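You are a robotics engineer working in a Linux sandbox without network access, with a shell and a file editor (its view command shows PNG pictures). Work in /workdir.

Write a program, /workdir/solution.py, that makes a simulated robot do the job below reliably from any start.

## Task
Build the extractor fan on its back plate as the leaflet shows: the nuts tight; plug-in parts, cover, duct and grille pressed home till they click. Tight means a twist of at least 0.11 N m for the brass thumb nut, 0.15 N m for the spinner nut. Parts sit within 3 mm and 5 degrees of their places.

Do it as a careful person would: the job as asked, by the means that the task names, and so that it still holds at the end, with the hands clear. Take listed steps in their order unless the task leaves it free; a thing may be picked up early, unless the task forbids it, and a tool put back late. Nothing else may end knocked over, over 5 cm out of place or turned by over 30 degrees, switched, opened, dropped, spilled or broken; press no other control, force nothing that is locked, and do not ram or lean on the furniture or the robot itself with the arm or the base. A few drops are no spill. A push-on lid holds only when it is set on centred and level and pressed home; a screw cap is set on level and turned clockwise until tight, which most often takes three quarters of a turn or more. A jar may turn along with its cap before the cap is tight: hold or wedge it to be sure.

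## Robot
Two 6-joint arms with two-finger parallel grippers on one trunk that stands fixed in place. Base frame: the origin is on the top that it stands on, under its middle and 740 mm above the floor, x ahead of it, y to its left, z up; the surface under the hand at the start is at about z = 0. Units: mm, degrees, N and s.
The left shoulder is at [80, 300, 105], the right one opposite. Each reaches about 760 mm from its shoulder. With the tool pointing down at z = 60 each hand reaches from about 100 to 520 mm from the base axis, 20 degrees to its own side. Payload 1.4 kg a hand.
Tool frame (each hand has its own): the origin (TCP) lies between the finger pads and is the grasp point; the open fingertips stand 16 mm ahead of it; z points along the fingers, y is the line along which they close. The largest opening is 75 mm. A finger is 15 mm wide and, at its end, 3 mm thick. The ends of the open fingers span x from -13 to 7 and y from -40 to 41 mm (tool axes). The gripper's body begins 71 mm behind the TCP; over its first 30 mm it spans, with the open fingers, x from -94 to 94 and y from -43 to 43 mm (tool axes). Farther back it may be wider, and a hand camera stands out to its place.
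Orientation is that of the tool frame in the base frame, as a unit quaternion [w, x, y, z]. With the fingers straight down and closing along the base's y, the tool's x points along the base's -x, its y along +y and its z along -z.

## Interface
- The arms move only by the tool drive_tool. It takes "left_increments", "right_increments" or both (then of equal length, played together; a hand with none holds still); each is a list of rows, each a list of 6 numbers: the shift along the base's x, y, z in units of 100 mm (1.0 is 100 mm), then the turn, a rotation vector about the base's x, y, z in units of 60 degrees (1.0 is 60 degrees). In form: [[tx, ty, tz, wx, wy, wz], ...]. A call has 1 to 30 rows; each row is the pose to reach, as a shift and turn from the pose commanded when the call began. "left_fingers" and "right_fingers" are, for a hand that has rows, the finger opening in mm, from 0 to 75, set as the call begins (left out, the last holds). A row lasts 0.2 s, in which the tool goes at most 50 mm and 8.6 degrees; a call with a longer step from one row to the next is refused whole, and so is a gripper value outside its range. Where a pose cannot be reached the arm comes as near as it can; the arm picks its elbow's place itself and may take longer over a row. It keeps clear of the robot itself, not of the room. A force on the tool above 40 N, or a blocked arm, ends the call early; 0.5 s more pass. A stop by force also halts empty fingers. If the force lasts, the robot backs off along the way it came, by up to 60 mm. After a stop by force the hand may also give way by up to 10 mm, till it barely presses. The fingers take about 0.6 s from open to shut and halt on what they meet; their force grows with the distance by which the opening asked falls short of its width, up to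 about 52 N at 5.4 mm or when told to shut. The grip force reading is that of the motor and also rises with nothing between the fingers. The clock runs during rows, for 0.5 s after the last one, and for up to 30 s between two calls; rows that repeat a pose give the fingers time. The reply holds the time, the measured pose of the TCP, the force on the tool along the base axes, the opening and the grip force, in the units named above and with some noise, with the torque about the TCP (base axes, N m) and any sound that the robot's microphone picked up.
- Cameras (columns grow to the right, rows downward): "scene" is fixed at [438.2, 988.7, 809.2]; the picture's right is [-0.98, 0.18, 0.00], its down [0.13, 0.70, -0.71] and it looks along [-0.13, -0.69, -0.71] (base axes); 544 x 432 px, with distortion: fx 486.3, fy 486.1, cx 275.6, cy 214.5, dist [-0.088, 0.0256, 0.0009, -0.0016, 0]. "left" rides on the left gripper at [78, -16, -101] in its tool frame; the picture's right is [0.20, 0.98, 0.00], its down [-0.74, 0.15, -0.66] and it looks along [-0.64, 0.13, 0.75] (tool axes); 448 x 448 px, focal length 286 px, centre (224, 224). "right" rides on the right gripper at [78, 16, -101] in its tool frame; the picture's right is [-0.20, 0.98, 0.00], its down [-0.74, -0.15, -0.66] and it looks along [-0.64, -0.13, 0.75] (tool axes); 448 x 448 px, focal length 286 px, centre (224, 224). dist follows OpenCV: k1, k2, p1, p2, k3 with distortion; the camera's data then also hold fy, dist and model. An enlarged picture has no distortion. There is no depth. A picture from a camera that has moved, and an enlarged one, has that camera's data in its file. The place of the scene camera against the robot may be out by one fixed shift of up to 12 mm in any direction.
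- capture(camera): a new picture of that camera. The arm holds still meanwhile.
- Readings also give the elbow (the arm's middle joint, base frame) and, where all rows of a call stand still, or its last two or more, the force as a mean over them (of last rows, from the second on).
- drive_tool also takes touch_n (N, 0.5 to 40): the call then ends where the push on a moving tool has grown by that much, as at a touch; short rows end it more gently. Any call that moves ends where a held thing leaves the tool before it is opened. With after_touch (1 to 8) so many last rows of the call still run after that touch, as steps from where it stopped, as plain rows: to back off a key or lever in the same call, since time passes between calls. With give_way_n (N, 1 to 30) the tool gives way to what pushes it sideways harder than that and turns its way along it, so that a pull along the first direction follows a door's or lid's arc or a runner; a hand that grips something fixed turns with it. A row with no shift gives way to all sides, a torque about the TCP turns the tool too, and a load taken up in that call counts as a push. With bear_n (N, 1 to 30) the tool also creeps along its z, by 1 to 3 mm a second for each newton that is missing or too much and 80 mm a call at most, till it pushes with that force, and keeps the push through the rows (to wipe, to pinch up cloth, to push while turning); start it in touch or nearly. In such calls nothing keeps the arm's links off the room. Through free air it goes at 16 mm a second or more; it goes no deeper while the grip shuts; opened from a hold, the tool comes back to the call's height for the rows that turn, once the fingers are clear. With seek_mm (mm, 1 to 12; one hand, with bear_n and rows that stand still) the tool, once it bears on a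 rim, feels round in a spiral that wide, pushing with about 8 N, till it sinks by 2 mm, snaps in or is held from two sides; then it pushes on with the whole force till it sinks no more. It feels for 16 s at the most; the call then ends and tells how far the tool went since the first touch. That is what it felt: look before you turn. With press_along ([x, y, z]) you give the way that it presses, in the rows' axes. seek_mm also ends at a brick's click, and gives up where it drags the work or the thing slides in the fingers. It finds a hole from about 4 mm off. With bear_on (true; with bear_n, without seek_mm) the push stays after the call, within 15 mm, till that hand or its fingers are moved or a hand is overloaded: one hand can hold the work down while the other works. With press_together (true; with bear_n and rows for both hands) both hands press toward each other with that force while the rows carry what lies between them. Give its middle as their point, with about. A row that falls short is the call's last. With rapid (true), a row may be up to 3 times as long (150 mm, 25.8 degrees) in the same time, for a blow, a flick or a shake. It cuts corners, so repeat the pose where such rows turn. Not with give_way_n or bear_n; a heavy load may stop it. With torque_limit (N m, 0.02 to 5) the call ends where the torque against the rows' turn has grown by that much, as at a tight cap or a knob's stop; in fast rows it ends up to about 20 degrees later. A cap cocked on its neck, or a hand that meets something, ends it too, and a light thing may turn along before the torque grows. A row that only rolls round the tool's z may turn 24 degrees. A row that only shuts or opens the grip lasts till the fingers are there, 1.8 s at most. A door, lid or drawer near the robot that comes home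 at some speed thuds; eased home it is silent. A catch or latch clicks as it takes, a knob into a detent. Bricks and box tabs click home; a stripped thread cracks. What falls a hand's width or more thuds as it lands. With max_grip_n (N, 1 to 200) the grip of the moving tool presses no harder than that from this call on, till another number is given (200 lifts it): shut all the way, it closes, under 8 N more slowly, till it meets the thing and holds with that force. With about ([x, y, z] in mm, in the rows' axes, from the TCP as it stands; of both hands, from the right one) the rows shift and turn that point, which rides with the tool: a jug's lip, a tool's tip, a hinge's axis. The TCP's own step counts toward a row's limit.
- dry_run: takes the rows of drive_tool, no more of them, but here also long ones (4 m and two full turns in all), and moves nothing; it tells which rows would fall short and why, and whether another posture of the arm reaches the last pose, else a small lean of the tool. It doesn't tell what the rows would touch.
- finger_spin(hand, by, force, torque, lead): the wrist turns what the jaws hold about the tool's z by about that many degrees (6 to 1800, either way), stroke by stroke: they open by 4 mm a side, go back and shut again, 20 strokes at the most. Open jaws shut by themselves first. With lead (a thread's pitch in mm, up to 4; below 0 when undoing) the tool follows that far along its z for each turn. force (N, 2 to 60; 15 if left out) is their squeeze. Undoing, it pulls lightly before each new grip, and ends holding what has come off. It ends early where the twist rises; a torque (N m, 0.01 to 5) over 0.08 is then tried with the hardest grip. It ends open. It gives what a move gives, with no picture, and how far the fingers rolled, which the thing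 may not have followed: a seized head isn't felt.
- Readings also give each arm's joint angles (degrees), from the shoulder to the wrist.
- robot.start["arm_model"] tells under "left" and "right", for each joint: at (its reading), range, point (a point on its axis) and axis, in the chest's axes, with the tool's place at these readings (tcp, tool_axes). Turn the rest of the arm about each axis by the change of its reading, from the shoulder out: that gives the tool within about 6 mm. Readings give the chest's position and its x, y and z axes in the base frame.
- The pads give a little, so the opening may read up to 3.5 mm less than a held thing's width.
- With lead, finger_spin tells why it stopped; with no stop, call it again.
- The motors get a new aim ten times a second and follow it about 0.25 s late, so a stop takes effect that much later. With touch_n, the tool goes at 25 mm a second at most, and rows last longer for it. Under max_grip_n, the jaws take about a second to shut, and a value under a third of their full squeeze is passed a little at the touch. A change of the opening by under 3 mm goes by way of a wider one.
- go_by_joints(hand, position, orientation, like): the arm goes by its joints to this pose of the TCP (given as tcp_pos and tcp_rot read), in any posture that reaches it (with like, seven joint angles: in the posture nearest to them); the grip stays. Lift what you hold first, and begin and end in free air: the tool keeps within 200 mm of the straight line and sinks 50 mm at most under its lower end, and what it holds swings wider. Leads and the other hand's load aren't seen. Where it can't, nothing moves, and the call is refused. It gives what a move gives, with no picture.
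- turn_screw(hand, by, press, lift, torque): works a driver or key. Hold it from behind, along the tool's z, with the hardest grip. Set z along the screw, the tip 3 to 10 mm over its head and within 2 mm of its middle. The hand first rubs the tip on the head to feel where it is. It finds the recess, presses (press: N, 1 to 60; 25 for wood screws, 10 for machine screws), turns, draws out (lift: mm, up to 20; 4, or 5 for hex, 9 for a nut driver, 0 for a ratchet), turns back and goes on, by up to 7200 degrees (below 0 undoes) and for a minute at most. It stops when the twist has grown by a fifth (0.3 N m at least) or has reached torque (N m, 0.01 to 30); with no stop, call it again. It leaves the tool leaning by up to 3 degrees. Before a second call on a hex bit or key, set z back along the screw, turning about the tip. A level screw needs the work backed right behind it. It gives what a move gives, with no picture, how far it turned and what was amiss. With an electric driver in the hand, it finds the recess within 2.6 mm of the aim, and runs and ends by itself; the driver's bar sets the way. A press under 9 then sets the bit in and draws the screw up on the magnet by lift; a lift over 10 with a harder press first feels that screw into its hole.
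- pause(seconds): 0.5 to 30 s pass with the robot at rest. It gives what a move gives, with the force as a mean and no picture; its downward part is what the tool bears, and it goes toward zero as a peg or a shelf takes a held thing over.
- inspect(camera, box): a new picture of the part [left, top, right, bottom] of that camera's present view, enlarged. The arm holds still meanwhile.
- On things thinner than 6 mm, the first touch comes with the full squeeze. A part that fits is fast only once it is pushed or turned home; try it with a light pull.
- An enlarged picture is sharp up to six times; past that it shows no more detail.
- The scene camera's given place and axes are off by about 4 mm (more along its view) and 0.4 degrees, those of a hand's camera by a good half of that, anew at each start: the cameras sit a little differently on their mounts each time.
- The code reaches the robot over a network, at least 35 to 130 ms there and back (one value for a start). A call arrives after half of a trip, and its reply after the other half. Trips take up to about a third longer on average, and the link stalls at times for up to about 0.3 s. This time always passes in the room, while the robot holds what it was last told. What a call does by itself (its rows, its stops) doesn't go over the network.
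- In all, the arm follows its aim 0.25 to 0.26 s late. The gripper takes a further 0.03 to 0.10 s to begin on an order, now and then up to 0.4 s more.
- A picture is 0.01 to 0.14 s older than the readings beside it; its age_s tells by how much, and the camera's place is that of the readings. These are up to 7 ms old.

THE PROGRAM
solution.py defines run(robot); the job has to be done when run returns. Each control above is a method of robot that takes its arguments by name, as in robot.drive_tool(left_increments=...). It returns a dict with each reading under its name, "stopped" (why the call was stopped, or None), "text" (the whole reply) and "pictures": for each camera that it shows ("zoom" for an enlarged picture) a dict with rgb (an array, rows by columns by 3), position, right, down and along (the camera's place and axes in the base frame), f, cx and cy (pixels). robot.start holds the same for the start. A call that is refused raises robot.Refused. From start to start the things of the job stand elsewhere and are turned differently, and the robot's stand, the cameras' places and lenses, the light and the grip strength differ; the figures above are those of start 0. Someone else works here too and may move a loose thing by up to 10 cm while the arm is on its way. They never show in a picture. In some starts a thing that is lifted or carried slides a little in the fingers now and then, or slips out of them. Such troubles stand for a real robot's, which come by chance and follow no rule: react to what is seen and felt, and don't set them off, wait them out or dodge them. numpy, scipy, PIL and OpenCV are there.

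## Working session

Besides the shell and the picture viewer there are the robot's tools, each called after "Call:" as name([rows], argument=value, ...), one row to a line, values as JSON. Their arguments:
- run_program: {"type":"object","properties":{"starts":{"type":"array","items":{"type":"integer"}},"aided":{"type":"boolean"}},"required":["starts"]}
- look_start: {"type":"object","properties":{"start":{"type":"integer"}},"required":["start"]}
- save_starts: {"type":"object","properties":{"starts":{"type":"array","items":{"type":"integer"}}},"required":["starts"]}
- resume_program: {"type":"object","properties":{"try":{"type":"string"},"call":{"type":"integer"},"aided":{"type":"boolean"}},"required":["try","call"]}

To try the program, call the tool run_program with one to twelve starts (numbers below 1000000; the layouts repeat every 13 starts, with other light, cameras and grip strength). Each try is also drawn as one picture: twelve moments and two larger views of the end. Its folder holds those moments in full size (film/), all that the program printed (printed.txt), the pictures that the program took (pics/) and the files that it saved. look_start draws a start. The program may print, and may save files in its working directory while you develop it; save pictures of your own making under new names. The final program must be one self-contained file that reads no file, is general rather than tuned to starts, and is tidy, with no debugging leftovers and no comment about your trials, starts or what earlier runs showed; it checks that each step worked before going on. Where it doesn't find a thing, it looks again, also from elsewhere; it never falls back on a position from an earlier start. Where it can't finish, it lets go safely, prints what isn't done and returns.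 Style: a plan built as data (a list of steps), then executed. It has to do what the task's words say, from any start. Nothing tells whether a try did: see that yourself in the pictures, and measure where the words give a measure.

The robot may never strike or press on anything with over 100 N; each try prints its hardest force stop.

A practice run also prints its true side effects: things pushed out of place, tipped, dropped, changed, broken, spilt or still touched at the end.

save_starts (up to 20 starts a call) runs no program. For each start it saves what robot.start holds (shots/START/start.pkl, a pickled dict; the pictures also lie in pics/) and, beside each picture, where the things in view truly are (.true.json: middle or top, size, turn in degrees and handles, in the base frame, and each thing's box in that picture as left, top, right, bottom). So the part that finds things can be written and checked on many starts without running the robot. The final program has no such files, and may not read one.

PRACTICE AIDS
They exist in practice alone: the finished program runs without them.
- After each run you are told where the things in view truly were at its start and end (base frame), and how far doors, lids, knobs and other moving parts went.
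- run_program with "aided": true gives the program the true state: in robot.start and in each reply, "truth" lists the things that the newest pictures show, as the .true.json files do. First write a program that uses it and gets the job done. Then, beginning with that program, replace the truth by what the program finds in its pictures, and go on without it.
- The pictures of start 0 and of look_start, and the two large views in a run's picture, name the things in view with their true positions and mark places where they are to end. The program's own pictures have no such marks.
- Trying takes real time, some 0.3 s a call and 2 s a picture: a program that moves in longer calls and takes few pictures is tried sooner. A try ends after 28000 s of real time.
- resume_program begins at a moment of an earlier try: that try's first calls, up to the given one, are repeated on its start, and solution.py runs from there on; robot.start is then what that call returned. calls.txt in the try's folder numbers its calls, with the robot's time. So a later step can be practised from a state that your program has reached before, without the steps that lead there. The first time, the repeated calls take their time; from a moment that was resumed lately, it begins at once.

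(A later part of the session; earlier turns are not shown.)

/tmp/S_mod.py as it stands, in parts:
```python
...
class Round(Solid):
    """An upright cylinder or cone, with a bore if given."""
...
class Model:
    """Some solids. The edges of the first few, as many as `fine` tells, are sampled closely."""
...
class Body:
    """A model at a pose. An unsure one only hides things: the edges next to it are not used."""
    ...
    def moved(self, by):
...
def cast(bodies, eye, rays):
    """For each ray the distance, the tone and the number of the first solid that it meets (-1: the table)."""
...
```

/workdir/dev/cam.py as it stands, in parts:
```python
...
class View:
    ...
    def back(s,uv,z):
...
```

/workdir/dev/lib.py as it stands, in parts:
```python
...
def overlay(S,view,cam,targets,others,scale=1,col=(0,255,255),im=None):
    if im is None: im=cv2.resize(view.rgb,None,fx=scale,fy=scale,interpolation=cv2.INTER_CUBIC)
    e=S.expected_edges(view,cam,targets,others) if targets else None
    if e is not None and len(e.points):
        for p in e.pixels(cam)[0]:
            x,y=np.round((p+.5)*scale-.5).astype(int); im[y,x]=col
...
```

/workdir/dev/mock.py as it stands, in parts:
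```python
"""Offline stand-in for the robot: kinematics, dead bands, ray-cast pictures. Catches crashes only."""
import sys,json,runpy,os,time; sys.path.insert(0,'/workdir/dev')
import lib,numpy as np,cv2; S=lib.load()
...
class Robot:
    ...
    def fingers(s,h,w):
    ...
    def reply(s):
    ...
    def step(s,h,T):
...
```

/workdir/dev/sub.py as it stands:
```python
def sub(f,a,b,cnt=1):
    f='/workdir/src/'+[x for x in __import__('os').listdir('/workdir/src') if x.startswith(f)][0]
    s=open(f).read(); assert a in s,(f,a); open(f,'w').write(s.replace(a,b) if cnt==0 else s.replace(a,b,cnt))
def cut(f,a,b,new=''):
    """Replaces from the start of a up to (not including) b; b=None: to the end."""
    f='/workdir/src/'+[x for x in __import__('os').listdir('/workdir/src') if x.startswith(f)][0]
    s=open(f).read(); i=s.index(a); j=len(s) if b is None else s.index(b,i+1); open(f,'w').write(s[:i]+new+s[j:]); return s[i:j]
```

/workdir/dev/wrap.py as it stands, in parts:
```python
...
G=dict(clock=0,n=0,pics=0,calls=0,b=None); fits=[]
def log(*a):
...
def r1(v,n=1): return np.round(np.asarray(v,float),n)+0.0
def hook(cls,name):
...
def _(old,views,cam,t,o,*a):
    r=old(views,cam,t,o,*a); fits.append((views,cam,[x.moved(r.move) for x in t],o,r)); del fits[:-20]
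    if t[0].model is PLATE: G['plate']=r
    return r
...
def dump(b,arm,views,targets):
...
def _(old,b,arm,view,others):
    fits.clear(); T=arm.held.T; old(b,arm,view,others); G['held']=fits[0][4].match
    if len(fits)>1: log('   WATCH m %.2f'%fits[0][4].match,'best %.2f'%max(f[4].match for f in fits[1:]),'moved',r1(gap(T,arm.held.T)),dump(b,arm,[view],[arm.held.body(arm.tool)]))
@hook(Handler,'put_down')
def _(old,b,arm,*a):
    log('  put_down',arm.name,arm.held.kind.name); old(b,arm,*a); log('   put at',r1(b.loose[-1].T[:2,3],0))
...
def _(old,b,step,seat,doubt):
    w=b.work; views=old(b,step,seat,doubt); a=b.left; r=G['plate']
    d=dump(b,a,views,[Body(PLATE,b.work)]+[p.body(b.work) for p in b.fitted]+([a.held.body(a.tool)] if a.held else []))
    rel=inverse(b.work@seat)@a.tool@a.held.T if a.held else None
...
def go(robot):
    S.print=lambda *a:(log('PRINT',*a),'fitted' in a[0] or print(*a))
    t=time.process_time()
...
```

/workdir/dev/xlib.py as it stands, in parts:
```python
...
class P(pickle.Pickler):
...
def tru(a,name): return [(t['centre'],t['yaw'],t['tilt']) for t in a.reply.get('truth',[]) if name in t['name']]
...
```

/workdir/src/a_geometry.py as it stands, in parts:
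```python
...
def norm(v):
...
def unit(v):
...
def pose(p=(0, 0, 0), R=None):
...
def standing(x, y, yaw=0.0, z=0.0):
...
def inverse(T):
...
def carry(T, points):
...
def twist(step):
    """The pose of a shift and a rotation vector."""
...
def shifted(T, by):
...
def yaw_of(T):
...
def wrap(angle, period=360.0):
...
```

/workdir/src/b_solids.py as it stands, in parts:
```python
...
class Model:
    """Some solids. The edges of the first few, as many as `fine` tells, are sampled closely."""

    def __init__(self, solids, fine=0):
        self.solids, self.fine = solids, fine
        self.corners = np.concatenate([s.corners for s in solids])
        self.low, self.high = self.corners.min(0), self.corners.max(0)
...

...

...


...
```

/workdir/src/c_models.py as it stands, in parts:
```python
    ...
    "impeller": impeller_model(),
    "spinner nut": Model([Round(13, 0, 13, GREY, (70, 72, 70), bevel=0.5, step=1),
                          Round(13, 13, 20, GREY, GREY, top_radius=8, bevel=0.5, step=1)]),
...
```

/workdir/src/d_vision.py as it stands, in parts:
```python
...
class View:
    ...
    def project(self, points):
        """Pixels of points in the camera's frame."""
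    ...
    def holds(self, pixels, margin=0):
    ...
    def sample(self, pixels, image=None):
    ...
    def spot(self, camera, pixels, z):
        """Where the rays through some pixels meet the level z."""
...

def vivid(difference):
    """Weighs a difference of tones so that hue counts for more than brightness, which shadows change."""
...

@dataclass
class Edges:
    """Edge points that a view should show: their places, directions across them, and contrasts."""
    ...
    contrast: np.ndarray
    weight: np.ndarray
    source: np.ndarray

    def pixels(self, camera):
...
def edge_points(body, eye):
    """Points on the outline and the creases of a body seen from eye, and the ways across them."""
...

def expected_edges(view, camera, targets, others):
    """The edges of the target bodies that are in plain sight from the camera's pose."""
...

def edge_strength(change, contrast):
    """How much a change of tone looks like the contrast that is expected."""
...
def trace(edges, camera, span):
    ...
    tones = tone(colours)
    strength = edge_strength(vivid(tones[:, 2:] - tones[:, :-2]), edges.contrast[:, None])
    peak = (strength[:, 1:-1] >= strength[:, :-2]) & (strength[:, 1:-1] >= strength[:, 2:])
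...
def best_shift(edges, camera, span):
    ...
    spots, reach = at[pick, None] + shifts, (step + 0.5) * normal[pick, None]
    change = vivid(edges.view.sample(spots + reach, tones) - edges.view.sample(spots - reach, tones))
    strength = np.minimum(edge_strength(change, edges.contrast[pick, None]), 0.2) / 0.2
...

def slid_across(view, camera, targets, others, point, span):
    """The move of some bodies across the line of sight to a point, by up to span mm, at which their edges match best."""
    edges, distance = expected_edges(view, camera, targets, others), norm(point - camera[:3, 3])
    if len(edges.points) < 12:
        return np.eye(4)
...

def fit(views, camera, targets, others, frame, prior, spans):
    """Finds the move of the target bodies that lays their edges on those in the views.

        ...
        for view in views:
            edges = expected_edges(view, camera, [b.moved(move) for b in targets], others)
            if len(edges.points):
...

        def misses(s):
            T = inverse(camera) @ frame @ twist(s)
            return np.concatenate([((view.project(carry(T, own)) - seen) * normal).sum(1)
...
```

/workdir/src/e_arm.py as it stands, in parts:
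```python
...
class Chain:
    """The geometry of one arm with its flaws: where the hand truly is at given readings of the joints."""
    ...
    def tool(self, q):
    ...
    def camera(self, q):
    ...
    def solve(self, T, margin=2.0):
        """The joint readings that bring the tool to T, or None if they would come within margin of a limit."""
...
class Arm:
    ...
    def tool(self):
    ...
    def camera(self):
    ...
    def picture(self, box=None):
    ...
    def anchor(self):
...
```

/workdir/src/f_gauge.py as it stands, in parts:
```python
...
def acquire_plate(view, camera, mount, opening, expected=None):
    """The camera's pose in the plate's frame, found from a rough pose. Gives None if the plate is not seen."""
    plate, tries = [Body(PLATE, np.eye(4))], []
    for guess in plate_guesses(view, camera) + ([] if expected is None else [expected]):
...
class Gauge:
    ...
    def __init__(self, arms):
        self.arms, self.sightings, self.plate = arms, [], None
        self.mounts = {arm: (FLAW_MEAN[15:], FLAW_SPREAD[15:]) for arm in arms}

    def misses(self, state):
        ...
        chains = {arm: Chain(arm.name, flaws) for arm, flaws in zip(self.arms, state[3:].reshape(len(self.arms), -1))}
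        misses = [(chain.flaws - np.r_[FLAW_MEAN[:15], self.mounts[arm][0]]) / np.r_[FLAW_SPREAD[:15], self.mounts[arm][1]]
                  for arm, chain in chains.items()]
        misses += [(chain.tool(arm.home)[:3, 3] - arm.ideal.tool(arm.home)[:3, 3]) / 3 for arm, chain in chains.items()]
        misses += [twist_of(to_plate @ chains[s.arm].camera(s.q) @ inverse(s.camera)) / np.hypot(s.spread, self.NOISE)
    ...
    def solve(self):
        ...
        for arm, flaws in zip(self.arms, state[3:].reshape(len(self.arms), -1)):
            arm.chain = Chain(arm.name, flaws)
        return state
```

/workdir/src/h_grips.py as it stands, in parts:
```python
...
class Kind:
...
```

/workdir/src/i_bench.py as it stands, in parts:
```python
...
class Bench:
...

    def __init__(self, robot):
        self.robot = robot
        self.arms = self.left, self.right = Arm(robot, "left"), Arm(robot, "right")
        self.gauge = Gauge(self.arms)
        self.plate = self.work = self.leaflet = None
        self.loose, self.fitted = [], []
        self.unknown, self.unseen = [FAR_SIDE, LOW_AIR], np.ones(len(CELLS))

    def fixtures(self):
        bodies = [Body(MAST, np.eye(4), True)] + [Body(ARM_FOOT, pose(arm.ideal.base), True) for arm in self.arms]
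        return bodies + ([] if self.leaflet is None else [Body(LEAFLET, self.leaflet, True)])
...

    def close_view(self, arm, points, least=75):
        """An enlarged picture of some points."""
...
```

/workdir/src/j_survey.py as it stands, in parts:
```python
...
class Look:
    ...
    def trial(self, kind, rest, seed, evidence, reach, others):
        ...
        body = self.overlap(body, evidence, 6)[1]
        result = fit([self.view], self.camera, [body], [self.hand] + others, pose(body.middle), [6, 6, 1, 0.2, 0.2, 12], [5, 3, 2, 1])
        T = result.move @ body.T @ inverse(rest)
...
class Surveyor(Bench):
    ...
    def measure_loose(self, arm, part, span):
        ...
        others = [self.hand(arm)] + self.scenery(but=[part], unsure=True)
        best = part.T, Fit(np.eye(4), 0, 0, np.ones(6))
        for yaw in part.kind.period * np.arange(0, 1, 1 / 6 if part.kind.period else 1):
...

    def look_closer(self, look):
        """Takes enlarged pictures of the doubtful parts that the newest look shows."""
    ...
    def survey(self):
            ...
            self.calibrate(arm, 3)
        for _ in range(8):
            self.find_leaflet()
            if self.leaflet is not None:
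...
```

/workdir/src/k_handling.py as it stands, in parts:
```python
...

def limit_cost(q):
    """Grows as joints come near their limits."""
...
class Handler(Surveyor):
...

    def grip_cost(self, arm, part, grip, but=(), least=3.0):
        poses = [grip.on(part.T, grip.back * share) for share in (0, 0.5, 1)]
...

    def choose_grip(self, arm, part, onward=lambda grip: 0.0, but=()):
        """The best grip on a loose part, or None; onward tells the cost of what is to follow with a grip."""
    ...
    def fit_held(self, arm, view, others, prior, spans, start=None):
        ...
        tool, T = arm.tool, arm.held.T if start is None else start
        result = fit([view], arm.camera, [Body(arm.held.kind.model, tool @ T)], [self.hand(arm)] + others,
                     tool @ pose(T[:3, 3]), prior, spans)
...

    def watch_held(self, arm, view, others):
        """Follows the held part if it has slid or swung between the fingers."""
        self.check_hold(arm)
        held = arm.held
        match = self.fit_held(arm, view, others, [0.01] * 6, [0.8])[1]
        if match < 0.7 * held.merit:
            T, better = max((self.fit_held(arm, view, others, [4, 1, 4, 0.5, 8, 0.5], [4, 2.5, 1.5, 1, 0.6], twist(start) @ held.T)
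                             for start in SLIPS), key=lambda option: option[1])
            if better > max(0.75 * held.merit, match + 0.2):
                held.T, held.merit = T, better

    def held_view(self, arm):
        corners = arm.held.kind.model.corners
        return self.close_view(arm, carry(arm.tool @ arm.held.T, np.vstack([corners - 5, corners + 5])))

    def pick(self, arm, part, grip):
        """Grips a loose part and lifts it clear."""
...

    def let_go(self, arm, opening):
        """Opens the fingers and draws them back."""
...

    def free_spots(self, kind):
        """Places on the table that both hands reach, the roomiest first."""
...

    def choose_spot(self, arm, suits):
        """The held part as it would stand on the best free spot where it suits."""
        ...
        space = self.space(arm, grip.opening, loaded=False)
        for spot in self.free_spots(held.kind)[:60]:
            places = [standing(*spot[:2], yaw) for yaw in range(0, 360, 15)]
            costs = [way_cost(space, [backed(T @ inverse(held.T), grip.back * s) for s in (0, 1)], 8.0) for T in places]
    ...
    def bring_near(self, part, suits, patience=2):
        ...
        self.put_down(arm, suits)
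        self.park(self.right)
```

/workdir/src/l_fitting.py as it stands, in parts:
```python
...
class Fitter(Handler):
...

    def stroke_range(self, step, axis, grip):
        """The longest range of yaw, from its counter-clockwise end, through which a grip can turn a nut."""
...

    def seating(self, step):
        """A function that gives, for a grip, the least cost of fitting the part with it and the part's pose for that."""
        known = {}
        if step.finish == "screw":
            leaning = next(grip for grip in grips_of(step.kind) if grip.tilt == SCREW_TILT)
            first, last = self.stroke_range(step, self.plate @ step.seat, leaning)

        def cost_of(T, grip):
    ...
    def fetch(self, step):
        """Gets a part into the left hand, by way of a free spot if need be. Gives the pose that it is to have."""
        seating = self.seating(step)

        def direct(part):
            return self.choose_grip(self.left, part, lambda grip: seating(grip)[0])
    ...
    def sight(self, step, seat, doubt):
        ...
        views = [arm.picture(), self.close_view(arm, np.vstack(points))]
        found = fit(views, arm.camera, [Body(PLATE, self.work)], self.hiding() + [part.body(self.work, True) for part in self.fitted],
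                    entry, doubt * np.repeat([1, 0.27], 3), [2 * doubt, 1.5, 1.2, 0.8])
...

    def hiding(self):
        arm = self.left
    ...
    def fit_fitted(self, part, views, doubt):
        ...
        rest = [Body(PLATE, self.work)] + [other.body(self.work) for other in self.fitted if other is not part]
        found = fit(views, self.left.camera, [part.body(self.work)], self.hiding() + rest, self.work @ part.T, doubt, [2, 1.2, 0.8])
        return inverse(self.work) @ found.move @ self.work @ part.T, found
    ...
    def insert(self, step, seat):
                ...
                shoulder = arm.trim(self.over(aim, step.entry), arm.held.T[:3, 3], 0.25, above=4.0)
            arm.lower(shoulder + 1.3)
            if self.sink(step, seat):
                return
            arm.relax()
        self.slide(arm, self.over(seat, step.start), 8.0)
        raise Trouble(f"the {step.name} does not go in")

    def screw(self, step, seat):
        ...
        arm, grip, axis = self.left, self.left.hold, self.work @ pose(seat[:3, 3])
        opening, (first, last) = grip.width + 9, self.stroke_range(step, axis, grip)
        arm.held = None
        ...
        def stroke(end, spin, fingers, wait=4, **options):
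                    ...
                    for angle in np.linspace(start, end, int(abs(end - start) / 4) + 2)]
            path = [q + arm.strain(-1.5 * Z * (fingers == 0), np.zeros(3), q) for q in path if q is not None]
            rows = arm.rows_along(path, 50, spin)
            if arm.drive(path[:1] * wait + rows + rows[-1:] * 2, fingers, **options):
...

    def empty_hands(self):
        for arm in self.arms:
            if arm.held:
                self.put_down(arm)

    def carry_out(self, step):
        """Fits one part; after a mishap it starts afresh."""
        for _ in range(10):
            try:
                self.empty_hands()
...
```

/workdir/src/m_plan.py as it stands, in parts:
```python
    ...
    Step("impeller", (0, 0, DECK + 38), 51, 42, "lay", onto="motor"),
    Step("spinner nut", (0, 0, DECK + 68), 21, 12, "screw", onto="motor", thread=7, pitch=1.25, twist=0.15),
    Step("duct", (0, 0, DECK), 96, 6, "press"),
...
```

```bash
cd /workdir; mkdir -p backup; cp -r src backup/src_035b; cat > /tmp/ed.py <<'E'
import sys; sys.path.insert(0,'/workdir/dev')
from sub import *
# --- vision: one target, shiny models
sub('b_','''    """Some solids. The edges of the first few, as many as `fine` tells, are sampled closely."""

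    def __init__(self, solids, fine=0):
        self.solids, self.fine = solids, fine
''','''    """Some solids. The first few, as many as `fine` tells, are sampled closely; `shine` is as in vivid()."""

    def __init__(self, solids, fine=0, shine=0.6):
        self.solids, self.fine, self.shine = solids, fine, shine
''')
cut('c_','    "spinner nut": Model(','    "duct"','''    "spinner nut": Model([Round(13, 0, 13, VENT, (86, 88, 86), bevel=0.5, step=1),
                          Round(13, 13, 20, VENT, VENT, top_radius=8, bevel=0.5, step=1)], shine=0.92),
''')
cut('d_','def vivid(','@dataclass','''def vivid(difference, shine):
    """A difference of tones without the share of its brightness that shadows and shine may change."""
    return difference - shine * difference.mean(-1, keepdims=True)


''')
sub('d_','''    weight: np.ndarray
    source: np.ndarray
''','''    weight: np.ndarray
    shine: float
''')
cut('d_','def expected_edges(','def edge_strength','''def expected_edges(view, camera, body, others):
    """The edges of a body that are in plain sight from the camera's pose."""
    eye = camera[:3, 3]
    point, across, faces, owner, bevel = edge_points(body, eye)
    local = carry(inverse(camera), point)
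    shown = (faces > 0) & (local[:, 2] > 20) & view.holds(view.project(local), 4)
    point, across, faces, owner, bevel = (a[shown] for a in (point, across, faces, owner, bevel))
    distance = norm(point - eye)
    aside = np.maximum(1.5 * distance / view.f, 0.3) + 0.45 * bevel
    rays = unit(np.concatenate([point + s * aside[:, None] * across for s in (-1, 1)]) - eye)
    depth, tones, which = (a.reshape(2, len(point), *a.shape[1:]) for a in cast([body] + others, eye, rays))
    contrast = np.nan_to_num(vivid(tones[1] - tones[0], body.model.shine))
    slack = 4 * aside + 1
    plain = ((which[0] == owner) & (depth > distance - slack).all(0) & (norm(contrast) > 0.12)
             & ((faces == 1) | (depth[1] < distance + slack)))
    weight = np.minimum(norm(contrast) / 0.4, 1) * np.where(faces == 2, 1 / (1.5 + 2 * bevel), 1)
    return Edges(view, point[plain], across[plain], unit(contrast[plain]), weight[plain], body.model.shine)


''')
sub('d_','vivid(tones[:, 2:] - tones[:, :-2])','vivid(tones[:, 2:] - tones[:, :-2], edges.shine)')
sub('d_','edges.view.sample(spots - reach, tones))','edges.view.sample(spots - reach, tones), edges.shine)')
cut('d_','def slid_across(','    if len(edges.points) < 12','''def slid_across(view, camera, body, others, point, span):
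    """The move of a body across the line of sight to a point, by up to span mm, at which its edges match best."""
    edges, distance = expected_edges(view, camera, body, others), norm(point - camera[:3, 3])
''')
sub('d_','''def fit(views, camera, targets, others, frame, prior, spans):
    """Finds the move of the target bodies that lays their edges on those in the views.''','''def fit(views, camera, body, others, frame, prior, spans):
    """Finds the move of a body that lays its edges on those in the views.''')
sub('d_','[b.moved(move) for b in targets]','body.moved(move)')
sub('f_','[Body(PLATE, np.eye(4))], []','Body(PLATE, np.eye(4)), []')
cut('f_','        self.mounts =','\n    def misses','')
cut('f_','        misses = [(chain.flaws','        misses += [(chain.tool','''        misses = [(chain.flaws - FLAW_MEAN) / FLAW_SPREAD for chain in chains.values()]
''')
sub('f_','''            arm.chain = Chain(arm.name, flaws)
        return state
''','''            arm.chain = Chain(arm.name, flaws)
''')
sub('j_','self.camera, [body], [self.hand]','self.camera, body, [self.hand]')
cut('j_','        best = part.T, Fit(','    def look_closer','''        best, period = (part.T, Fit(np.eye(4), 0, 0, np.ones(6))), part.kind.period
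        for yaw in period * np.array([0, 1, -1, 2, -2, 3][:6 if period else 1]) / 6:
            body = Body(model, part.T @ standing(0, 0, yaw))
            body = body.moved(slid_across(view, camera, body, others, body.middle, span))
            result = fit([view], camera, body, others, pose(body.middle), [5, 5, 3, 0.3, 0.3, 6], [3, 2, 1.2, 0.8])
            if result.match > best[1].match + 0.02:
                best = result.move @ body.T, result
        return best

''')
sub('k_','arm.camera, [Body(arm.held.kind.model, tool @ T)], ','arm.camera, Body(arm.held.kind.model, tool @ T), ')
sub('l_','self.left.camera, [part.body(self.work)], ','self.left.camera, part.body(self.work), ')

# --- handling
cut('k_','SLIPS =','def limit_cost','''# Ways in which a part may have slid or swung between the fingers.
SLIPS = [twist(np.array([x, 0, z, 0, swing, 0.0])) for x, z, swing in
         ((0, 0, 0), (0, 5, 0), (0, -4, 0), (5, 0, 0), (-5, 0, 0), (0, 0, 10), (0, 0, -10), (0, 10, 0), (0, 15, 0))]
POOR = 0.35  # A model that matches a picture less well than this is not where the thing is.


''')
cut('k_','    def grip_cost','    def choose_grip','''    def __init__(self, robot):
        super().__init__(robot)
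        self.failed_grips = []

    def grip_cost(self, arm, part, grip, but=(), least=3.0):
        poses = [grip.on(part.T, grip.back * share) for share in (0, 0.5, 1)]
        alike = sum(hand is arm and norm(gap(T, poses[0])) < 25 for hand, T in self.failed_grips)
        return grip.cost + 20 * alike + way_cost(self.space(arm, grip.opening, [part, *but], False), poses, least)

''')
cut('k_','    def watch_held','    def held_view','''    def watch_held(self, arm, view, others):
        """Follows the held part if it has slid or swung between the fingers. Gives how well it matches the picture."""
        self.check_hold(arm)
        held = arm.held
        match = self.fit_held(arm, view, others, [0.01] * 6, [0.8])[1]
        if match < 0.7 * held.merit:
            fits = [self.fit_held(arm, view, others, [4, 1, 4, 0.5, 8, 0.5], [4, 2.5, 1.5, 1, 0.6], slip @ held.T)
                    for slip in SLIPS]
            T, better = max(fits, key=lambda option: option[1])
            if better > max(0.7 * held.merit, match + 0.2):
                held.T, held.merit, match = T, better, better
        return match

''')
cut('k_','    def pick(','    def let_go','''    def doubt(self, part, spread):
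        """Takes note that a loose part may be anywhere within about so many mm."""
        part.merit, self.unseen = LIKELY, np.maximum(self.unseen, 3 * around(part.T[:3, 3], spread))

    def reach_for(self, arm, part, grip):
        """Brings the open hand before a loose part and measures it from there. Gives its pose."""
        name, planned = part.kind.name, grip.on(part.T)
        self.travel(arm, arm.chain.solve(grip.on(part.T, grip.back), 1.0), grip.opening)
        T, result = self.measure_loose(arm, part, 14)
        there = result.match > SURE
        if there:
            part.T, part.merit = standing(*T[:2, 3], yaw_of(T if part.kind.period else part.T)), 1.0
        else:
            self.doubt(part, 70)
        self.notice(self.look(arm))
        if not there or part not in self.loose:
            self.failed_grips.append((arm, planned))
            raise Trouble(f"the {name} is not where it was")
        part.merit = 0.7
        if norm(gap(planned, grip.on(part.T))) > 20 or self.grip_cost(arm, part, grip, least=0.5) == np.inf:
            raise Trouble(f"the {name} needs another grip")
        return shifted(part.T, Z * T[2, 3])

    def pick(self, arm, part, grip):
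        """Grips a loose part and lifts it clear; one that cannot be made out in the fingers is set back."""
        T = self.reach_for(arm, part, grip)
        self.slide(arm, shifted(grip.on(T), Z * 3))
        arm.lower(arm.trim(grip.on(T), np.array([0, 0, TIP - 4]), 0.6, lean=0.7, turn_within=1.0, above=2.0))
        arm.grip(grip.width + 3, 2)
        arm.grip(0, 4, max_grip_n=200)
        arm.hold, taken_at = grip, arm.tool
        if max(1.2, grip.width - 5) < arm.opening < grip.width + 3:
            arm.held = Part(part.kind, inverse(taken_at) @ T @ grip.askew, 0.8)
            arm.held.T[1, 3] = inverse(grip.T)[1, 3]
            self.loose.remove(part)
            self.slide(arm, backed(taken_at, grip.back))
            view, others = self.held_view(arm), self.scenery(unsure=True)
            arm.held.T = self.fit_held(arm, view, others, [3, 1.5, 2, 0.7, 1.5, 1.5], [4, 2.5, 1.5, 1, 0.6])[0]
            arm.held.merit = self.watch_held(arm, view, others)
            if arm.held.merit > POOR:
                return
            self.slide(arm, taken_at, 6.0)
            self.loose.append(part)
        self.failed_grips.append((arm, grip.on(part.T)))
        self.doubt(part, 50)
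        self.let_go(arm, grip.opening)
        raise Trouble(f"the fingers have no good hold on the {part.kind.name}")

''')
cut('k_','    def free_spots','    def choose_spot','''    def free_spots(self, arm, kind):
        """Places for a part on the table, those first that are roomy and handy for this arm and the left one."""
        radius, height = kind.model.high[1:]
        things, assembly, merits, spots = self.scenery(), self.assembly(), {}, []
        for x, y in product(range(100, 601, 20), range(-300, 561, 20)):
            points = np.array([[x, y, 4.0], [x, y, 20.0]])
            awkward = sum(weight * max(0, abs(norm(points[0] - hand.chain.base) - 320) - 70)
                          for hand, weight in ((self.left, 0.4), (arm, 0.2)))
            if awkward < 100:
                room = min(distance_to(things, points, radius, 70), distance_to(assembly, points, radius + height / 3, 70))
                if room > 15:
                    merits[x, y] = room - awkward
        for x, y in sorted(merits, key=merits.get, reverse=True):
            if all(norm(spot - (x, y)) > 35 for spot in spots):
                spots.append(np.array([x, y]))
        return spots

''')
sub('k_','''self.free_spots(held.kind)[:60]:
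            places = [standing(*spot[:2], yaw)''','''self.free_spots(arm, held.kind)[:80]:
            places = [standing(*spot, yaw)''')
sub('i_','''    def close_view(''','''    def back_off(self, arm):
        """Lifts a hand till it is clear of everything."""
        arm.anchor()
        for _ in range(3):
            if not self.space(arm).free(arm.q, 8, 10):
                up = shifted(arm.tool, 25 * Z)
                self.slide(arm, up if arm.line(up) else backed(arm.tool, 25), 8.0)

    def close_view(''')

# --- fitting
cut('l_','    def stroke_range','    def seating','''    def stroke_range(self, step):
        """The longest range of yaw, from its counter-clockwise end, through which the hand can turn a nut."""
        grip = next(grip for grip in grips_of(step.kind) if grip.tilt == SCREW_TILT)
        space, yaws = self.space(self.left, grip.width + 9, loaded=False), np.arange(0, 360, 4)
        turns = [[self.plate @ step.seat @ standing(0, 0, yaw - screw_yaw(grip.T), height) @ grip.T
                  for height in (0, step.thread)] for yaw in yaws]
        free = [way_cost(space, poses, 2.5) < np.inf for poses in turns]
        lengths = [next(n for n in range(len(yaws)) if not free[k - n]) for k in range(len(yaws))]
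        if max(lengths) < 12:
            raise Trouble(f"there is no room to turn the {step.name}")
        first = yaws[np.argmax(lengths)]
        return first, first - 4 * (max(lengths) - 1)

''')
sub('l_','''        known = {}
        if step.finish == "screw":
            leaning = next(grip for grip in grips_of(step.kind) if grip.tilt == SCREW_TILT)
            first, last = self.stroke_range(step, self.plate @ step.seat, leaning)
''','''        known = {}
        first, last = self.stroke_range(step) if step.finish == "screw" else (0, 0)
''')
sub('l_','self.stroke_range(step, axis, grip)','self.stroke_range(step)')
sub('l_','''        seating = self.seating(step)

        def direct''','''        self.park(self.right)
        seating = self.seating(step)

        def direct''')
cut('l_','        found = fit(views, arm.camera, [Body(PLATE','    def hiding','''        plate, others = Body(PLATE, self.work), self.hiding() + [part.body(self.work, True) for part in self.fitted]
        found = fit(views, arm.camera, plate, others, entry, doubt * np.repeat([1, 0.27], 3), [2 * doubt, 1.5, 1.2, 0.8])
        if found.match < 0.65:
            plate = plate.moved(slid_across(views[0], arm.camera, plate, others, plate.middle, 15))
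            found = fit(views, arm.camera, plate, others, entry, np.repeat([6, 1.5], 3), [7, 5, 3, 2, 1.2, 0.8])
        if found.match < 0.55:
            raise Trouble("the back plate cannot be made out")
        self.work = found.move @ plate.T
        if arm.held:
            assembly = [Body(PLATE, self.work)] + [part.body(self.work) for part in self.fitted]
            if self.watch_held(arm, views[1], assembly) < POOR / 2:
                raise Trouble(f"the {step.name} cannot be made out in the fingers")
        return views

''')
sub('l_','''            arm.lower(shoulder + 1.3)
            if self.sink''','''            if norm((inverse(self.work @ aim) @ arm.tool @ arm.held.T)[:2, 3]) > 3:
                continue
            arm.lower(shoulder + 1.3)
            if self.sink''')
sub('l_','''        self.slide(arm, self.over(seat, step.start), 8.0)
        raise Trouble(f"the {step.name} does not go in")''','''        raise Trouble(f"the {step.name} does not go in")''')
sub('l_','''            path = [q + arm.strain(-1.5 * Z * (fingers == 0), np.zeros(3), q) for q in path if q is not None]
''','''            if any(q is None for q in path):
                self.let_go(arm, opening)
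                raise Trouble(f"the hand cannot turn the {step.name}")
            path = [q + arm.strain(-1.5 * Z * (fingers == 0), np.zeros(3), q) for q in path]
''')
cut('l_','    def empty_hands','    def carry_out','''    def empty_hands(self):
        """Gets both hands clear, and puts down what they hold."""
        for arm in self.arms:
            self.back_off(arm)
            if arm.held:
                self.put_down(arm)

''')
sub('l_','for _ in range(10):\n            try:','for _ in range(8):\n            try:')
sub('m_','thread=7,','thread=7.5,')
E
python /tmp/ed.py && cat > /tmp/ed2.py <<'E'
import re
f='/workdir/dev/wrap.py'; s=open(f).read()
s=s.replace("[x.moved(r.move) for x in t],o,r)","[t.moved(r.move)],o,r)").replace("if t[0].model is PLATE","if t.model is PLATE")
s=s.replace("'fitted' in a[0] or","'fitted' in str(a[0])[:7] or")
s=s.replace("fits.clear(); T=arm.held.T; old(b,arm,view,others); G['held']=fits[0][4].match\n","fits.clear(); T=arm.held.T; m=old(b,arm,view,others); G['held']=m\n")
s=s.replace("dump(b,arm,[view],[arm.held.body(arm.tool)]))\n@hook(Handler,'put_down')","dump(b,arm,[view],[arm.held.body(arm.tool)]))\n    return m\n@hook(Handler,'put_down')")
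s=s.replace("""    w=b.work; views=old(b,step,seat,doubt); a=b.left; r=G['plate']
""","""    w=b.work; a=b.left; fits.clear()
    try: views=old(b,step,seat,doubt)
    except Trouble:
        log('   sight FAILED m %.2f'%G['plate'].match,dump(b,a,G['views'],[Body(PLATE,b.work)]+[p.body(b.work) for p in b.fitted]+([a.held.body(a.tool)] if a.held else []))); raise
    r=G['plate']
""").replace("if t.model is PLATE: G['plate']=r","if t.model is PLATE: G['plate']=r; G['views']=views")
open(f,'w').write(s)
f='/workdir/dev/lib.py'; s=open(f).read()
s=s.replace("""    e=S.expected_edges(view,cam,targets,others) if targets else None
    if e is not None and len(e.points):
""","""    for t in targets:
        e=S.expected_edges(view,cam,t,[x for x in targets if x is not t]+others)
        if not len(e.points): continue
""")
open(f,'w').write(s)
E
python /tmp/ed2.py; cat > solution.py <<'E'
import sys; sys.path.insert(0,'/workdir/dev')
import wrap
def run(robot):
    wrap.go(robot)
E
(timeout 570 python dev/mock.py 2 > /tmp/m2.txt 2>&1 &  timeout 570 python dev/mock.py 5 > /tmp/m5.txt 2>&1; wait); tail -5 /tmp/m2.txt /tmp/m5.txt; grep -E "STEP|TROUBLE|SKIP|CRASH|END" /tmp/mock2/log.txt /tmp/mock5/log.txt | cut -c1-200
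```

```text
/tmp/mock2/log.txt:  258 STEP 0 grommet
/tmp/mock2/log.txt:  298 STEP 1 grommet
/tmp/mock2/log.txt:  330 STEP 2 grommet
/tmp/mock2/log.txt:  398 STEP 3 motor
/tmp/mock2/log.txt:  433 STEP 4 thumb nut
/tmp/mock2/log.txt:  625 STEP 5 thumb nut
/tmp/mock2/log.txt:  692 STEP 6 thumb nut
/tmp/mock5/log.txt:  157 STEP 0 grommet
/tmp/mock5/log.txt:  191 STEP 1 grommet
/tmp/mock5/log.txt:  224 STEP 2 grommet
/tmp/mock5/log.txt:  258 STEP 3 motor
/tmp/mock5/log.txt:  293 STEP 4 thumb nut
/tmp/mock5/log.txt:  490 STEP 5 thumb nut
/tmp/mock5/log.txt:  685 STEP 6 thumb nut
/tmp/mock5/log.txt:  874 STEP 7 damp sensortail: option used in invalid context -- 5
```

```bash
cd /workdir; cat > solution.py <<'E'
import sys,os; sys.path.insert(0,'/workdir/dev')
import wrap
from wrap import *
def state(b,seat,tag):
    a=b.left; a.picture(); a.rest(0.5); rel=inverse(b.work@seat)@a.tool@a.held.T
    log('   T',tag,'rel',r1(rel[:3,3]),'lean',r1(np.degrees(rel[:2,2])),'F',a.reply['left_wrist_force'],'M',a.reply['left_moment'],'w',a.opening,'grille',tru(a,'grille'),'duct',tru(a,'duct'))
def run(robot):
    n=int(os.getcwd().split('start')[-1]); P=list(wrap.PLAN); wrap.S.PLAN=[P[13],P[14]]
    @hook(Fitter,'sink')
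    def _(old,b,step,seat):
        a=b.left
        if step.name!='grille': return old(b,step,seat)
        state(b,seat,'before')
        if n in (1,8):
            for h in (7,5,4,3,2,1,0,-1,-2,-3):
                b.bear_down(seat,h,0.3); state(b,seat,'h %d'%h)
                if a.clicks: break
        else: old(b,step,seat); state(b,seat,'sunk')
        if not a.clicks: old(b,step,seat); state(b,seat,'sunk')
        a.relax(); state(b,seat,'relaxed')
        for F in (2,4,7,10,14,19,25):
            a.push(a.q,F*Z,a.held.T[:3,3]); state(b,seat,'pull %d'%F)
            if b.height(seat)>5: break
        a.relax(); a.clicks=0
        r=old(b,step,seat); state(b,seat,'again')
        a.relax()
        b.bear_down(seat,0,10); state(b,seat,'10N')
        a.relax()
        for F in (2,4):
            a.push(a.q,F*Z,a.held.T[:3,3]); state(b,seat,'pull %d'%F)
        return True
    wrap.go(robot)
E
```

```text
(no output)
```

Call:
run_program(starts=[1,8,4], aided=true)

```text
start 1: the program crashed; ended at 0 s after 0 calls; force stops 0; side effects: none; picture: runs/037_start1/film.png
truly, at the start (base frame, mm): motor grommet middle [504.0, 351.0, 5.0], turned -62.0 degrees; motor grommet middle [194.0, 237.0, 5.0], turned -144.0 degrees; fan motor middle [295.0, 32.0, 39.0], turned 56.0 degrees; impeller middle [449.0, 61.0, 15.0], turned -153.0 degrees; brass thumb nut middle [140.0, 279.0, 11.0], turned 92.0 degrees; brass thumb nut middle [373.0, 493.0, 11.0], turned 84.0 degrees; brass thumb nut middle [388.0, 434.0, 11.0], turned -151.0 degrees; spinner nut middle [160.0, 39.0, 10.0], turned -143.0 degrees; motor capacitor middle [485.0, -124.0, 16.0], turned 84.0 degrees; timer module middle [346.0, 135.0, 15.0], turned -75.0 degrees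; damp sensor middle [158.0, -53.0, 13.0], turned 153.0 degrees; wiring cover middle [651.0, -29.0, 21.0], turned 16.0 degrees; fan duct middle [460.0, 530.0, 46.0], turned -90.0 degrees; fan grille middle [178.0, 555.0, 12.0], turned 131.0 degrees; fan leaflet middle [718.0, 271.0, 133.0], turned -92.0 degrees
truly, at the end (base frame, mm): motor grommet middle [504.0, 351.0, 5.0], turned -62.0 degrees; motor grommet middle [194.0, 237.0, 5.0], turned -144.0 degrees; fan motor middle [295.0, 32.0, 39.0], turned 56.0 degrees; impeller middle [449.0, 61.0, 15.0], turned -153.0 degrees; brass thumb nut middle [140.0, 279.0, 11.0], turned 92.0 degrees; brass thumb nut middle [373.0, 493.0, 11.0], turned 84.0 degrees; brass thumb nut middle [388.0, 434.0, 11.0], turned -151.0 degrees; spinner nut middle [160.0, 39.0, 10.0], turned -143.0 degrees; motor capacitor middle [485.0, -124.0, 16.0], turned 84.0 degrees; timer module middle [346.0, 135.0, 15.0], turned -75.0 degrees; damp sensor middle [158.0, -53.0, 13.0], turned 153.0 degrees; wiring cover middle [651.0, -29.0, 21.0], turned 16.0 degrees; fan duct middle [460.0, 530.0, 46.0], turned -90.0 degrees; fan grille middle [178.0, 555.0, 12.0], turned 131.0 degrees; fan leaflet middle [718.0, 271.0, 133.0], turned -92.0 degrees
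Traceback (most recent call last):
  File "solution.py", line 8, in run
    n=int(os.getcwd().split('start')[-1]); P=list(wrap.PLAN); wrap.S.PLAN=[P[13],P[14]]
                                                  ^^^^^^^^^
AttributeError: 'function' object has no attribute 'PLAN'

start 8: the program crashed; ended at 0 s after 0 calls; force stops 0; side effects: none; picture: runs/037_start8/film.png
truly, at the start (base frame, mm): motor grommet middle [153.0, 194.0, 5.0], turned 126.0 degrees; motor grommet middle [213.0, 164.0, 5.0], turned 26.0 degrees; motor grommet middle [318.0, 400.0, 5.0], turned 150.0 degrees; fan motor middle [386.0, -148.0, 39.0], turned 1.0 degrees; impeller middle [366.0, -18.0, 15.0], turned -2.0 degrees; brass thumb nut middle [299.0, -148.0, 11.0], turned -28.0 degrees; brass thumb nut middle [548.0, 194.0, 11.0], turned 50.0 degrees; brass thumb nut middle [479.0, -62.0, 11.0], turned -153.0 degrees; spinner nut middle [249.0, 247.0, 10.0], turned 176.0 degrees; motor capacitor middle [243.0, -172.0, 16.0], turned -47.0 degrees; damp sensor middle [527.0, 121.0, 13.0], turned 84.0 degrees; wiring cover middle [451.0, -288.0, 21.0], turned -69.0 degrees; fan duct middle [461.0, 449.0, 46.0], turned 15.0 degrees; fan grille middle [178.0, 479.0, 12.0], turned -81.0 degrees; fan leaflet middle [711.0, 171.0, 133.0], turned -92.0 degrees
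truly, at the end (base frame, mm): motor grommet middle [153.0, 194.0, 5.0], turned 126.0 degrees; motor grommet middle [213.0, 164.0, 5.0], turned 26.0 degrees; motor grommet middle [318.0, 400.0, 5.0], turned 150.0 degrees; fan motor middle [386.0, -148.0, 39.0], turned 1.0 degrees; impeller middle [366.0, -18.0, 15.0], turned -2.0 degrees; brass thumb nut middle [299.0, -148.0, 11.0], turned -28.0 degrees; brass thumb nut middle [548.0, 194.0, 11.0], turned 50.0 degrees; brass thumb nut middle [479.0, -62.0, 11.0], turned -153.0 degrees; spinner nut middle [249.0, 247.0, 10.0], turned 176.0 degrees; motor capacitor middle [243.0, -172.0, 16.0], turned -47.0 degrees; damp sensor middle [527.0, 121.0, 13.0], turned 84.0 degrees; wiring cover middle [451.0, -288.0, 21.0], turned -69.0 degrees; fan duct middle [461.0, 449.0, 46.0], turned 15.0 degrees; fan grille middle [178.0, 479.0, 12.0], turned -81.0 degrees; fan leaflet middle [711.0, 171.0, 133.0], turned -92.0 degrees
Traceback (most recent call last):
  File "solution.py", line 8, in run
    n=int(os.getcwd().split('start')[-1]); P=list(wrap.PLAN); wrap.S.PLAN=[P[13],P[14]]
                                                  ^^^^^^^^^
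AttributeError: 'function' object has no attribute 'PLAN'

start 4: the program crashed; ended at 0 s after 0 calls; force stops 0; side effects: none; picture: runs/037_start4/film.png
truly, at the start (base frame, mm): motor grommet middle [271.0, 340.0, 5.0], turned 106.0 degrees; motor grommet middle [439.0, 341.0, 5.0], turned 10.0 degrees; motor grommet middle [379.0, 416.0, 5.0], turned 18.0 degrees; fan motor middle [120.0, -8.0, 39.0], turned 154.0 degrees; impeller middle [459.0, -1.0, 15.0], turned 180.0 degrees; brass thumb nut middle [278.0, -38.0, 11.0], turned 77.0 degrees; brass thumb nut middle [280.0, -176.0, 11.0], turned 101.0 degrees; brass thumb nut middle [101.0, 134.0, 11.0], turned -10.0 degrees; spinner nut middle [345.0, -160.0, 10.0], turned 105.0 degrees; motor capacitor middle [280.0, 68.0, 16.0], turned 81.0 degrees; timer module middle [517.0, 86.0, 15.0], turned -21.0 degrees; damp sensor middle [633.0, -142.0, 13.0], turned -95.0 degrees; wiring cover middle [452.0, -134.0, 21.0], turned -93.0 degrees; fan duct middle [488.0, 490.0, 46.0], turned -9.0 degrees; fan grille middle [219.0, 571.0, 12.0], turned 62.0 degrees; fan leaflet middle [711.0, 186.0, 133.0], turned -89.0 degrees
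truly, at the end (base frame, mm): motor grommet middle [271.0, 340.0, 5.0], turned 106.0 degrees; motor grommet middle [439.0, 341.0, 5.0], turned 10.0 degrees; motor grommet middle [379.0, 416.0, 5.0], turned 18.0 degrees; fan motor middle [120.0, -8.0, 39.0], turned 154.0 degrees; impeller middle [459.0, -1.0, 15.0], turned 180.0 degrees; brass thumb nut middle [278.0, -38.0, 11.0], turned 77.0 degrees; brass thumb nut middle [280.0, -176.0, 11.0], turned 101.0 degrees; brass thumb nut middle [101.0, 134.0, 11.0], turned -10.0 degrees; spinner nut middle [345.0, -160.0, 10.0], turned 105.0 degrees; motor capacitor middle [280.0, 68.0, 16.0], turned 81.0 degrees; timer module middle [517.0, 86.0, 15.0], turned -21.0 degrees; damp sensor middle [633.0, -142.0, 13.0], turned -95.0 degrees; wiring cover middle [452.0, -134.0, 21.0], turned -93.0 degrees; fan duct middle [488.0, 490.0, 46.0], turned -9.0 degrees; fan grille middle [219.0, 571.0, 12.0], turned 62.0 degrees; fan leaflet middle [711.0, 186.0, 133.0], turned -89.0 degrees
Traceback (most recent call last):
  File "solution.py", line 8, in run
    n=int(os.getcwd().split('start')[-1]); P=list(wrap.PLAN); wrap.S.PLAN=[P[13],P[14]]
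                                                  ^^^^^^^^^
AttributeError: 'function' object has no attribute 'PLAN'
```

```bash
cd /workdir; sed -i 's/^import wrap$/import wrap as W/; s/list(wrap.PLAN); wrap.S.PLAN/list(W.PLAN); W.S.PLAN/; s/wrap.go(robot)/W.go(robot)/' solution.py; head -9 solution.py; tail -2 solution.py
```

```text
import sys,os; sys.path.insert(0,'/workdir/dev')
import wrap as W
from wrap import *
def state(b,seat,tag):
    a=b.left; a.picture(); a.rest(0.5); rel=inverse(b.work@seat)@a.tool@a.held.T
    log('   T',tag,'rel',r1(rel[:3,3]),'lean',r1(np.degrees(rel[:2,2])),'F',a.reply['left_wrist_force'],'M',a.reply['left_moment'],'w',a.opening,'grille',tru(a,'grille'),'duct',tru(a,'duct'))
def run(robot):
    n=int(os.getcwd().split('start')[-1]); P=list(W.PLAN); W.S.PLAN=[P[13],P[14]]
    @hook(Fitter,'sink')
        return True
    W.go(robot)
```

Call:
run_program(starts=[1,8,4], aided=true)

```text
start 1: the program ran to its end; ended at 538 s after 217 calls; force stops 0; side effects: none; picture: runs/038_start1/film.png
truly, at the start (base frame, mm): motor grommet middle [504.0, 351.0, 5.0], turned -62.0 degrees; motor grommet middle [194.0, 237.0, 5.0], turned -144.0 degrees; fan motor middle [295.0, 32.0, 39.0], turned 56.0 degrees; impeller middle [449.0, 61.0, 15.0], turned -153.0 degrees; brass thumb nut middle [140.0, 279.0, 11.0], turned 92.0 degrees; brass thumb nut middle [373.0, 493.0, 11.0], turned 84.0 degrees; brass thumb nut middle [388.0, 434.0, 11.0], turned -151.0 degrees; spinner nut middle [160.0, 39.0, 10.0], turned -143.0 degrees; motor capacitor middle [485.0, -124.0, 16.0], turned 84.0 degrees; timer module middle [346.0, 135.0, 15.0], turned -75.0 degrees; damp sensor middle [158.0, -53.0, 13.0], turned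 153.0 degrees; wiring cover middle [651.0, -29.0, 21.0], turned 16.0 degrees; fan duct middle [460.0, 530.0, 46.0], turned -90.0 degrees; fan grille middle [178.0, 555.0, 12.0], turned 131.0 degrees; fan leaflet middle [718.0, 271.0, 133.0], turned -92.0 degrees
truly, at the end (base frame, mm): motor grommet middle [504.0, 351.0, 5.0], turned -62.0 degrees; motor grommet middle [194.0, 237.0, 5.0], turned -144.0 degrees; fan motor middle [295.0, 32.0, 39.0], turned 56.0 degrees; impeller middle [449.0, 61.0, 15.0], turned -153.0 degrees; brass thumb nut middle [140.0, 279.0, 11.0], turned 92.0 degrees; brass thumb nut middle [373.0, 493.0, 11.0], turned 84.0 degrees; brass thumb nut middle [388.0, 434.0, 11.0], turned -151.0 degrees; spinner nut middle [160.0, 39.0, 10.0], turned -143.0 degrees; motor capacitor middle [485.0, -124.0, 16.0], turned 84.0 degrees; timer module middle [346.0, 135.0, 15.0], turned -75.0 degrees; damp sensor middle [158.0, -53.0, 13.0], turned 153.0 degrees; wiring cover middle [651.0, -29.0, 21.0], turned 16.0 degrees; fan duct middle [460.0, 530.0, 46.0], turned -90.0 degrees; fan grille middle [380.0, 319.0, 49.0], turned 65.0 degrees
duct: no hand can grip the duct
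duct: no hand can grip the duct
duct: no hand can grip the duct
SKIPPED duct
the left arm cannot reach
the left arm cannot reach

start 8: the program ran to its end; ended at 479 s after 255 calls; force stops 0; side effects: none; picture: runs/038_start8/film.png
truly, at the start (base frame, mm): motor grommet middle [153.0, 194.0, 5.0], turned 126.0 degrees; motor grommet middle [213.0, 164.0, 5.0], turned 26.0 degrees; motor grommet middle [318.0, 400.0, 5.0], turned 150.0 degrees; fan motor middle [386.0, -148.0, 39.0], turned 1.0 degrees; impeller middle [366.0, -18.0, 15.0], turned -2.0 degrees; brass thumb nut middle [299.0, -148.0, 11.0], turned -28.0 degrees; brass thumb nut middle [548.0, 194.0, 11.0], turned 50.0 degrees; brass thumb nut middle [479.0, -62.0, 11.0], turned -153.0 degrees; spinner nut middle [249.0, 247.0, 10.0], turned 176.0 degrees; motor capacitor middle [243.0, -172.0, 16.0], turned -47.0 degrees; damp sensor middle [527.0, 121.0, 13.0], turned 84.0 degrees; wiring cover middle [451.0, -288.0, 21.0], turned -69.0 degrees; fan duct middle [461.0, 449.0, 46.0], turned 15.0 degrees; fan grille middle [178.0, 479.0, 12.0], turned -81.0 degrees; fan leaflet middle [711.0, 171.0, 133.0], turned -92.0 degrees
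truly, at the end (base frame, mm): motor grommet middle [153.0, 194.0, 5.0], turned 126.0 degrees; motor grommet middle [213.0, 164.0, 5.0], turned 26.0 degrees; motor grommet middle [318.0, 400.0, 5.0], turned 150.0 degrees; fan motor middle [386.0, -148.0, 39.0], turned 1.0 degrees; impeller middle [366.0, -18.0, 15.0], turned -2.0 degrees; brass thumb nut middle [299.0, -148.0, 11.0], turned -28.0 degrees; brass thumb nut middle [548.0, 194.0, 11.0], turned 50.0 degrees; brass thumb nut middle [479.0, -62.0, 11.0], turned -153.0 degrees; spinner nut middle [249.0, 247.0, 10.0], turned 176.0 degrees; motor capacitor middle [243.0, -172.0, 16.0], turned -47.0 degrees; timer module middle [648.0, -128.0, 15.0], turned -117.0 degrees; damp sensor middle [527.0, 121.0, 13.0], turned 84.0 degrees; wiring cover middle [451.0, -288.0, 21.0], turned -69.0 degrees; fan duct middle [380.0, 220.0, 65.0], turned -30.0 degrees; fan grille middle [380.0, 220.0, 117.0], turned 120.0 degrees

start 4: the program ran to its end; ended at 364 s after 162 calls; force stops 0; side effects: none; picture: runs/038_start4/film.png
truly, at the start (base frame, mm): motor grommet middle [271.0, 340.0, 5.0], turned 106.0 degrees; motor grommet middle [439.0, 341.0, 5.0], turned 10.0 degrees; motor grommet middle [379.0, 416.0, 5.0], turned 18.0 degrees; fan motor middle [120.0, -8.0, 39.0], turned 154.0 degrees; impeller middle [459.0, -1.0, 15.0], turned 180.0 degrees; brass thumb nut middle [278.0, -38.0, 11.0], turned 77.0 degrees; brass thumb nut middle [280.0, -176.0, 11.0], turned 101.0 degrees; brass thumb nut middle [101.0, 134.0, 11.0], turned -10.0 degrees; spinner nut middle [345.0, -160.0, 10.0], turned 105.0 degrees; motor capacitor middle [280.0, 68.0, 16.0], turned 81.0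 degrees; timer module middle [517.0, 86.0, 15.0], turned -21.0 degrees; damp sensor middle [633.0, -142.0, 13.0], turned -95.0 degrees; wiring cover middle [452.0, -134.0, 21.0], turned -93.0 degrees; fan duct middle [488.0, 490.0, 46.0], turned -9.0 degrees; fan grille middle [219.0, 571.0, 12.0], turned 62.0 degrees; fan leaflet middle [711.0, 186.0, 133.0], turned -89.0 degrees
truly, at the end (base frame, mm): motor grommet middle [271.0, 340.0, 5.0], turned 106.0 degrees; motor grommet middle [439.0, 341.0, 5.0], turned 10.0 degrees; motor grommet middle [379.0, 416.0, 5.0], turned 18.0 degrees; fan motor middle [120.0, -8.0, 39.0], turned 154.0 degrees; impeller middle [459.0, -1.0, 15.0], turned 180.0 degrees; brass thumb nut middle [278.0, -38.0, 11.0], turned 77.0 degrees; brass thumb nut middle [280.0, -176.0, 11.0], turned 101.0 degrees; brass thumb nut middle [101.0, 134.0, 11.0], turned -10.0 degrees; spinner nut middle [345.0, -160.0, 10.0], turned 105.0 degrees; motor capacitor middle [280.0, 68.0, 16.0], turned 81.0 degrees; timer module middle [517.0, 86.0, 15.0], turned -21.0 degrees; damp sensor middle [633.0, -142.0, 13.0], turned -95.0 degrees; wiring cover middle [452.0, -134.0, 21.0], turned -93.0 degrees; fan duct middle [380.0, 220.0, 65.0], turned -63.0 degrees; fan grille middle [380.0, 220.0, 117.0], turned -16.0 degrees
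```

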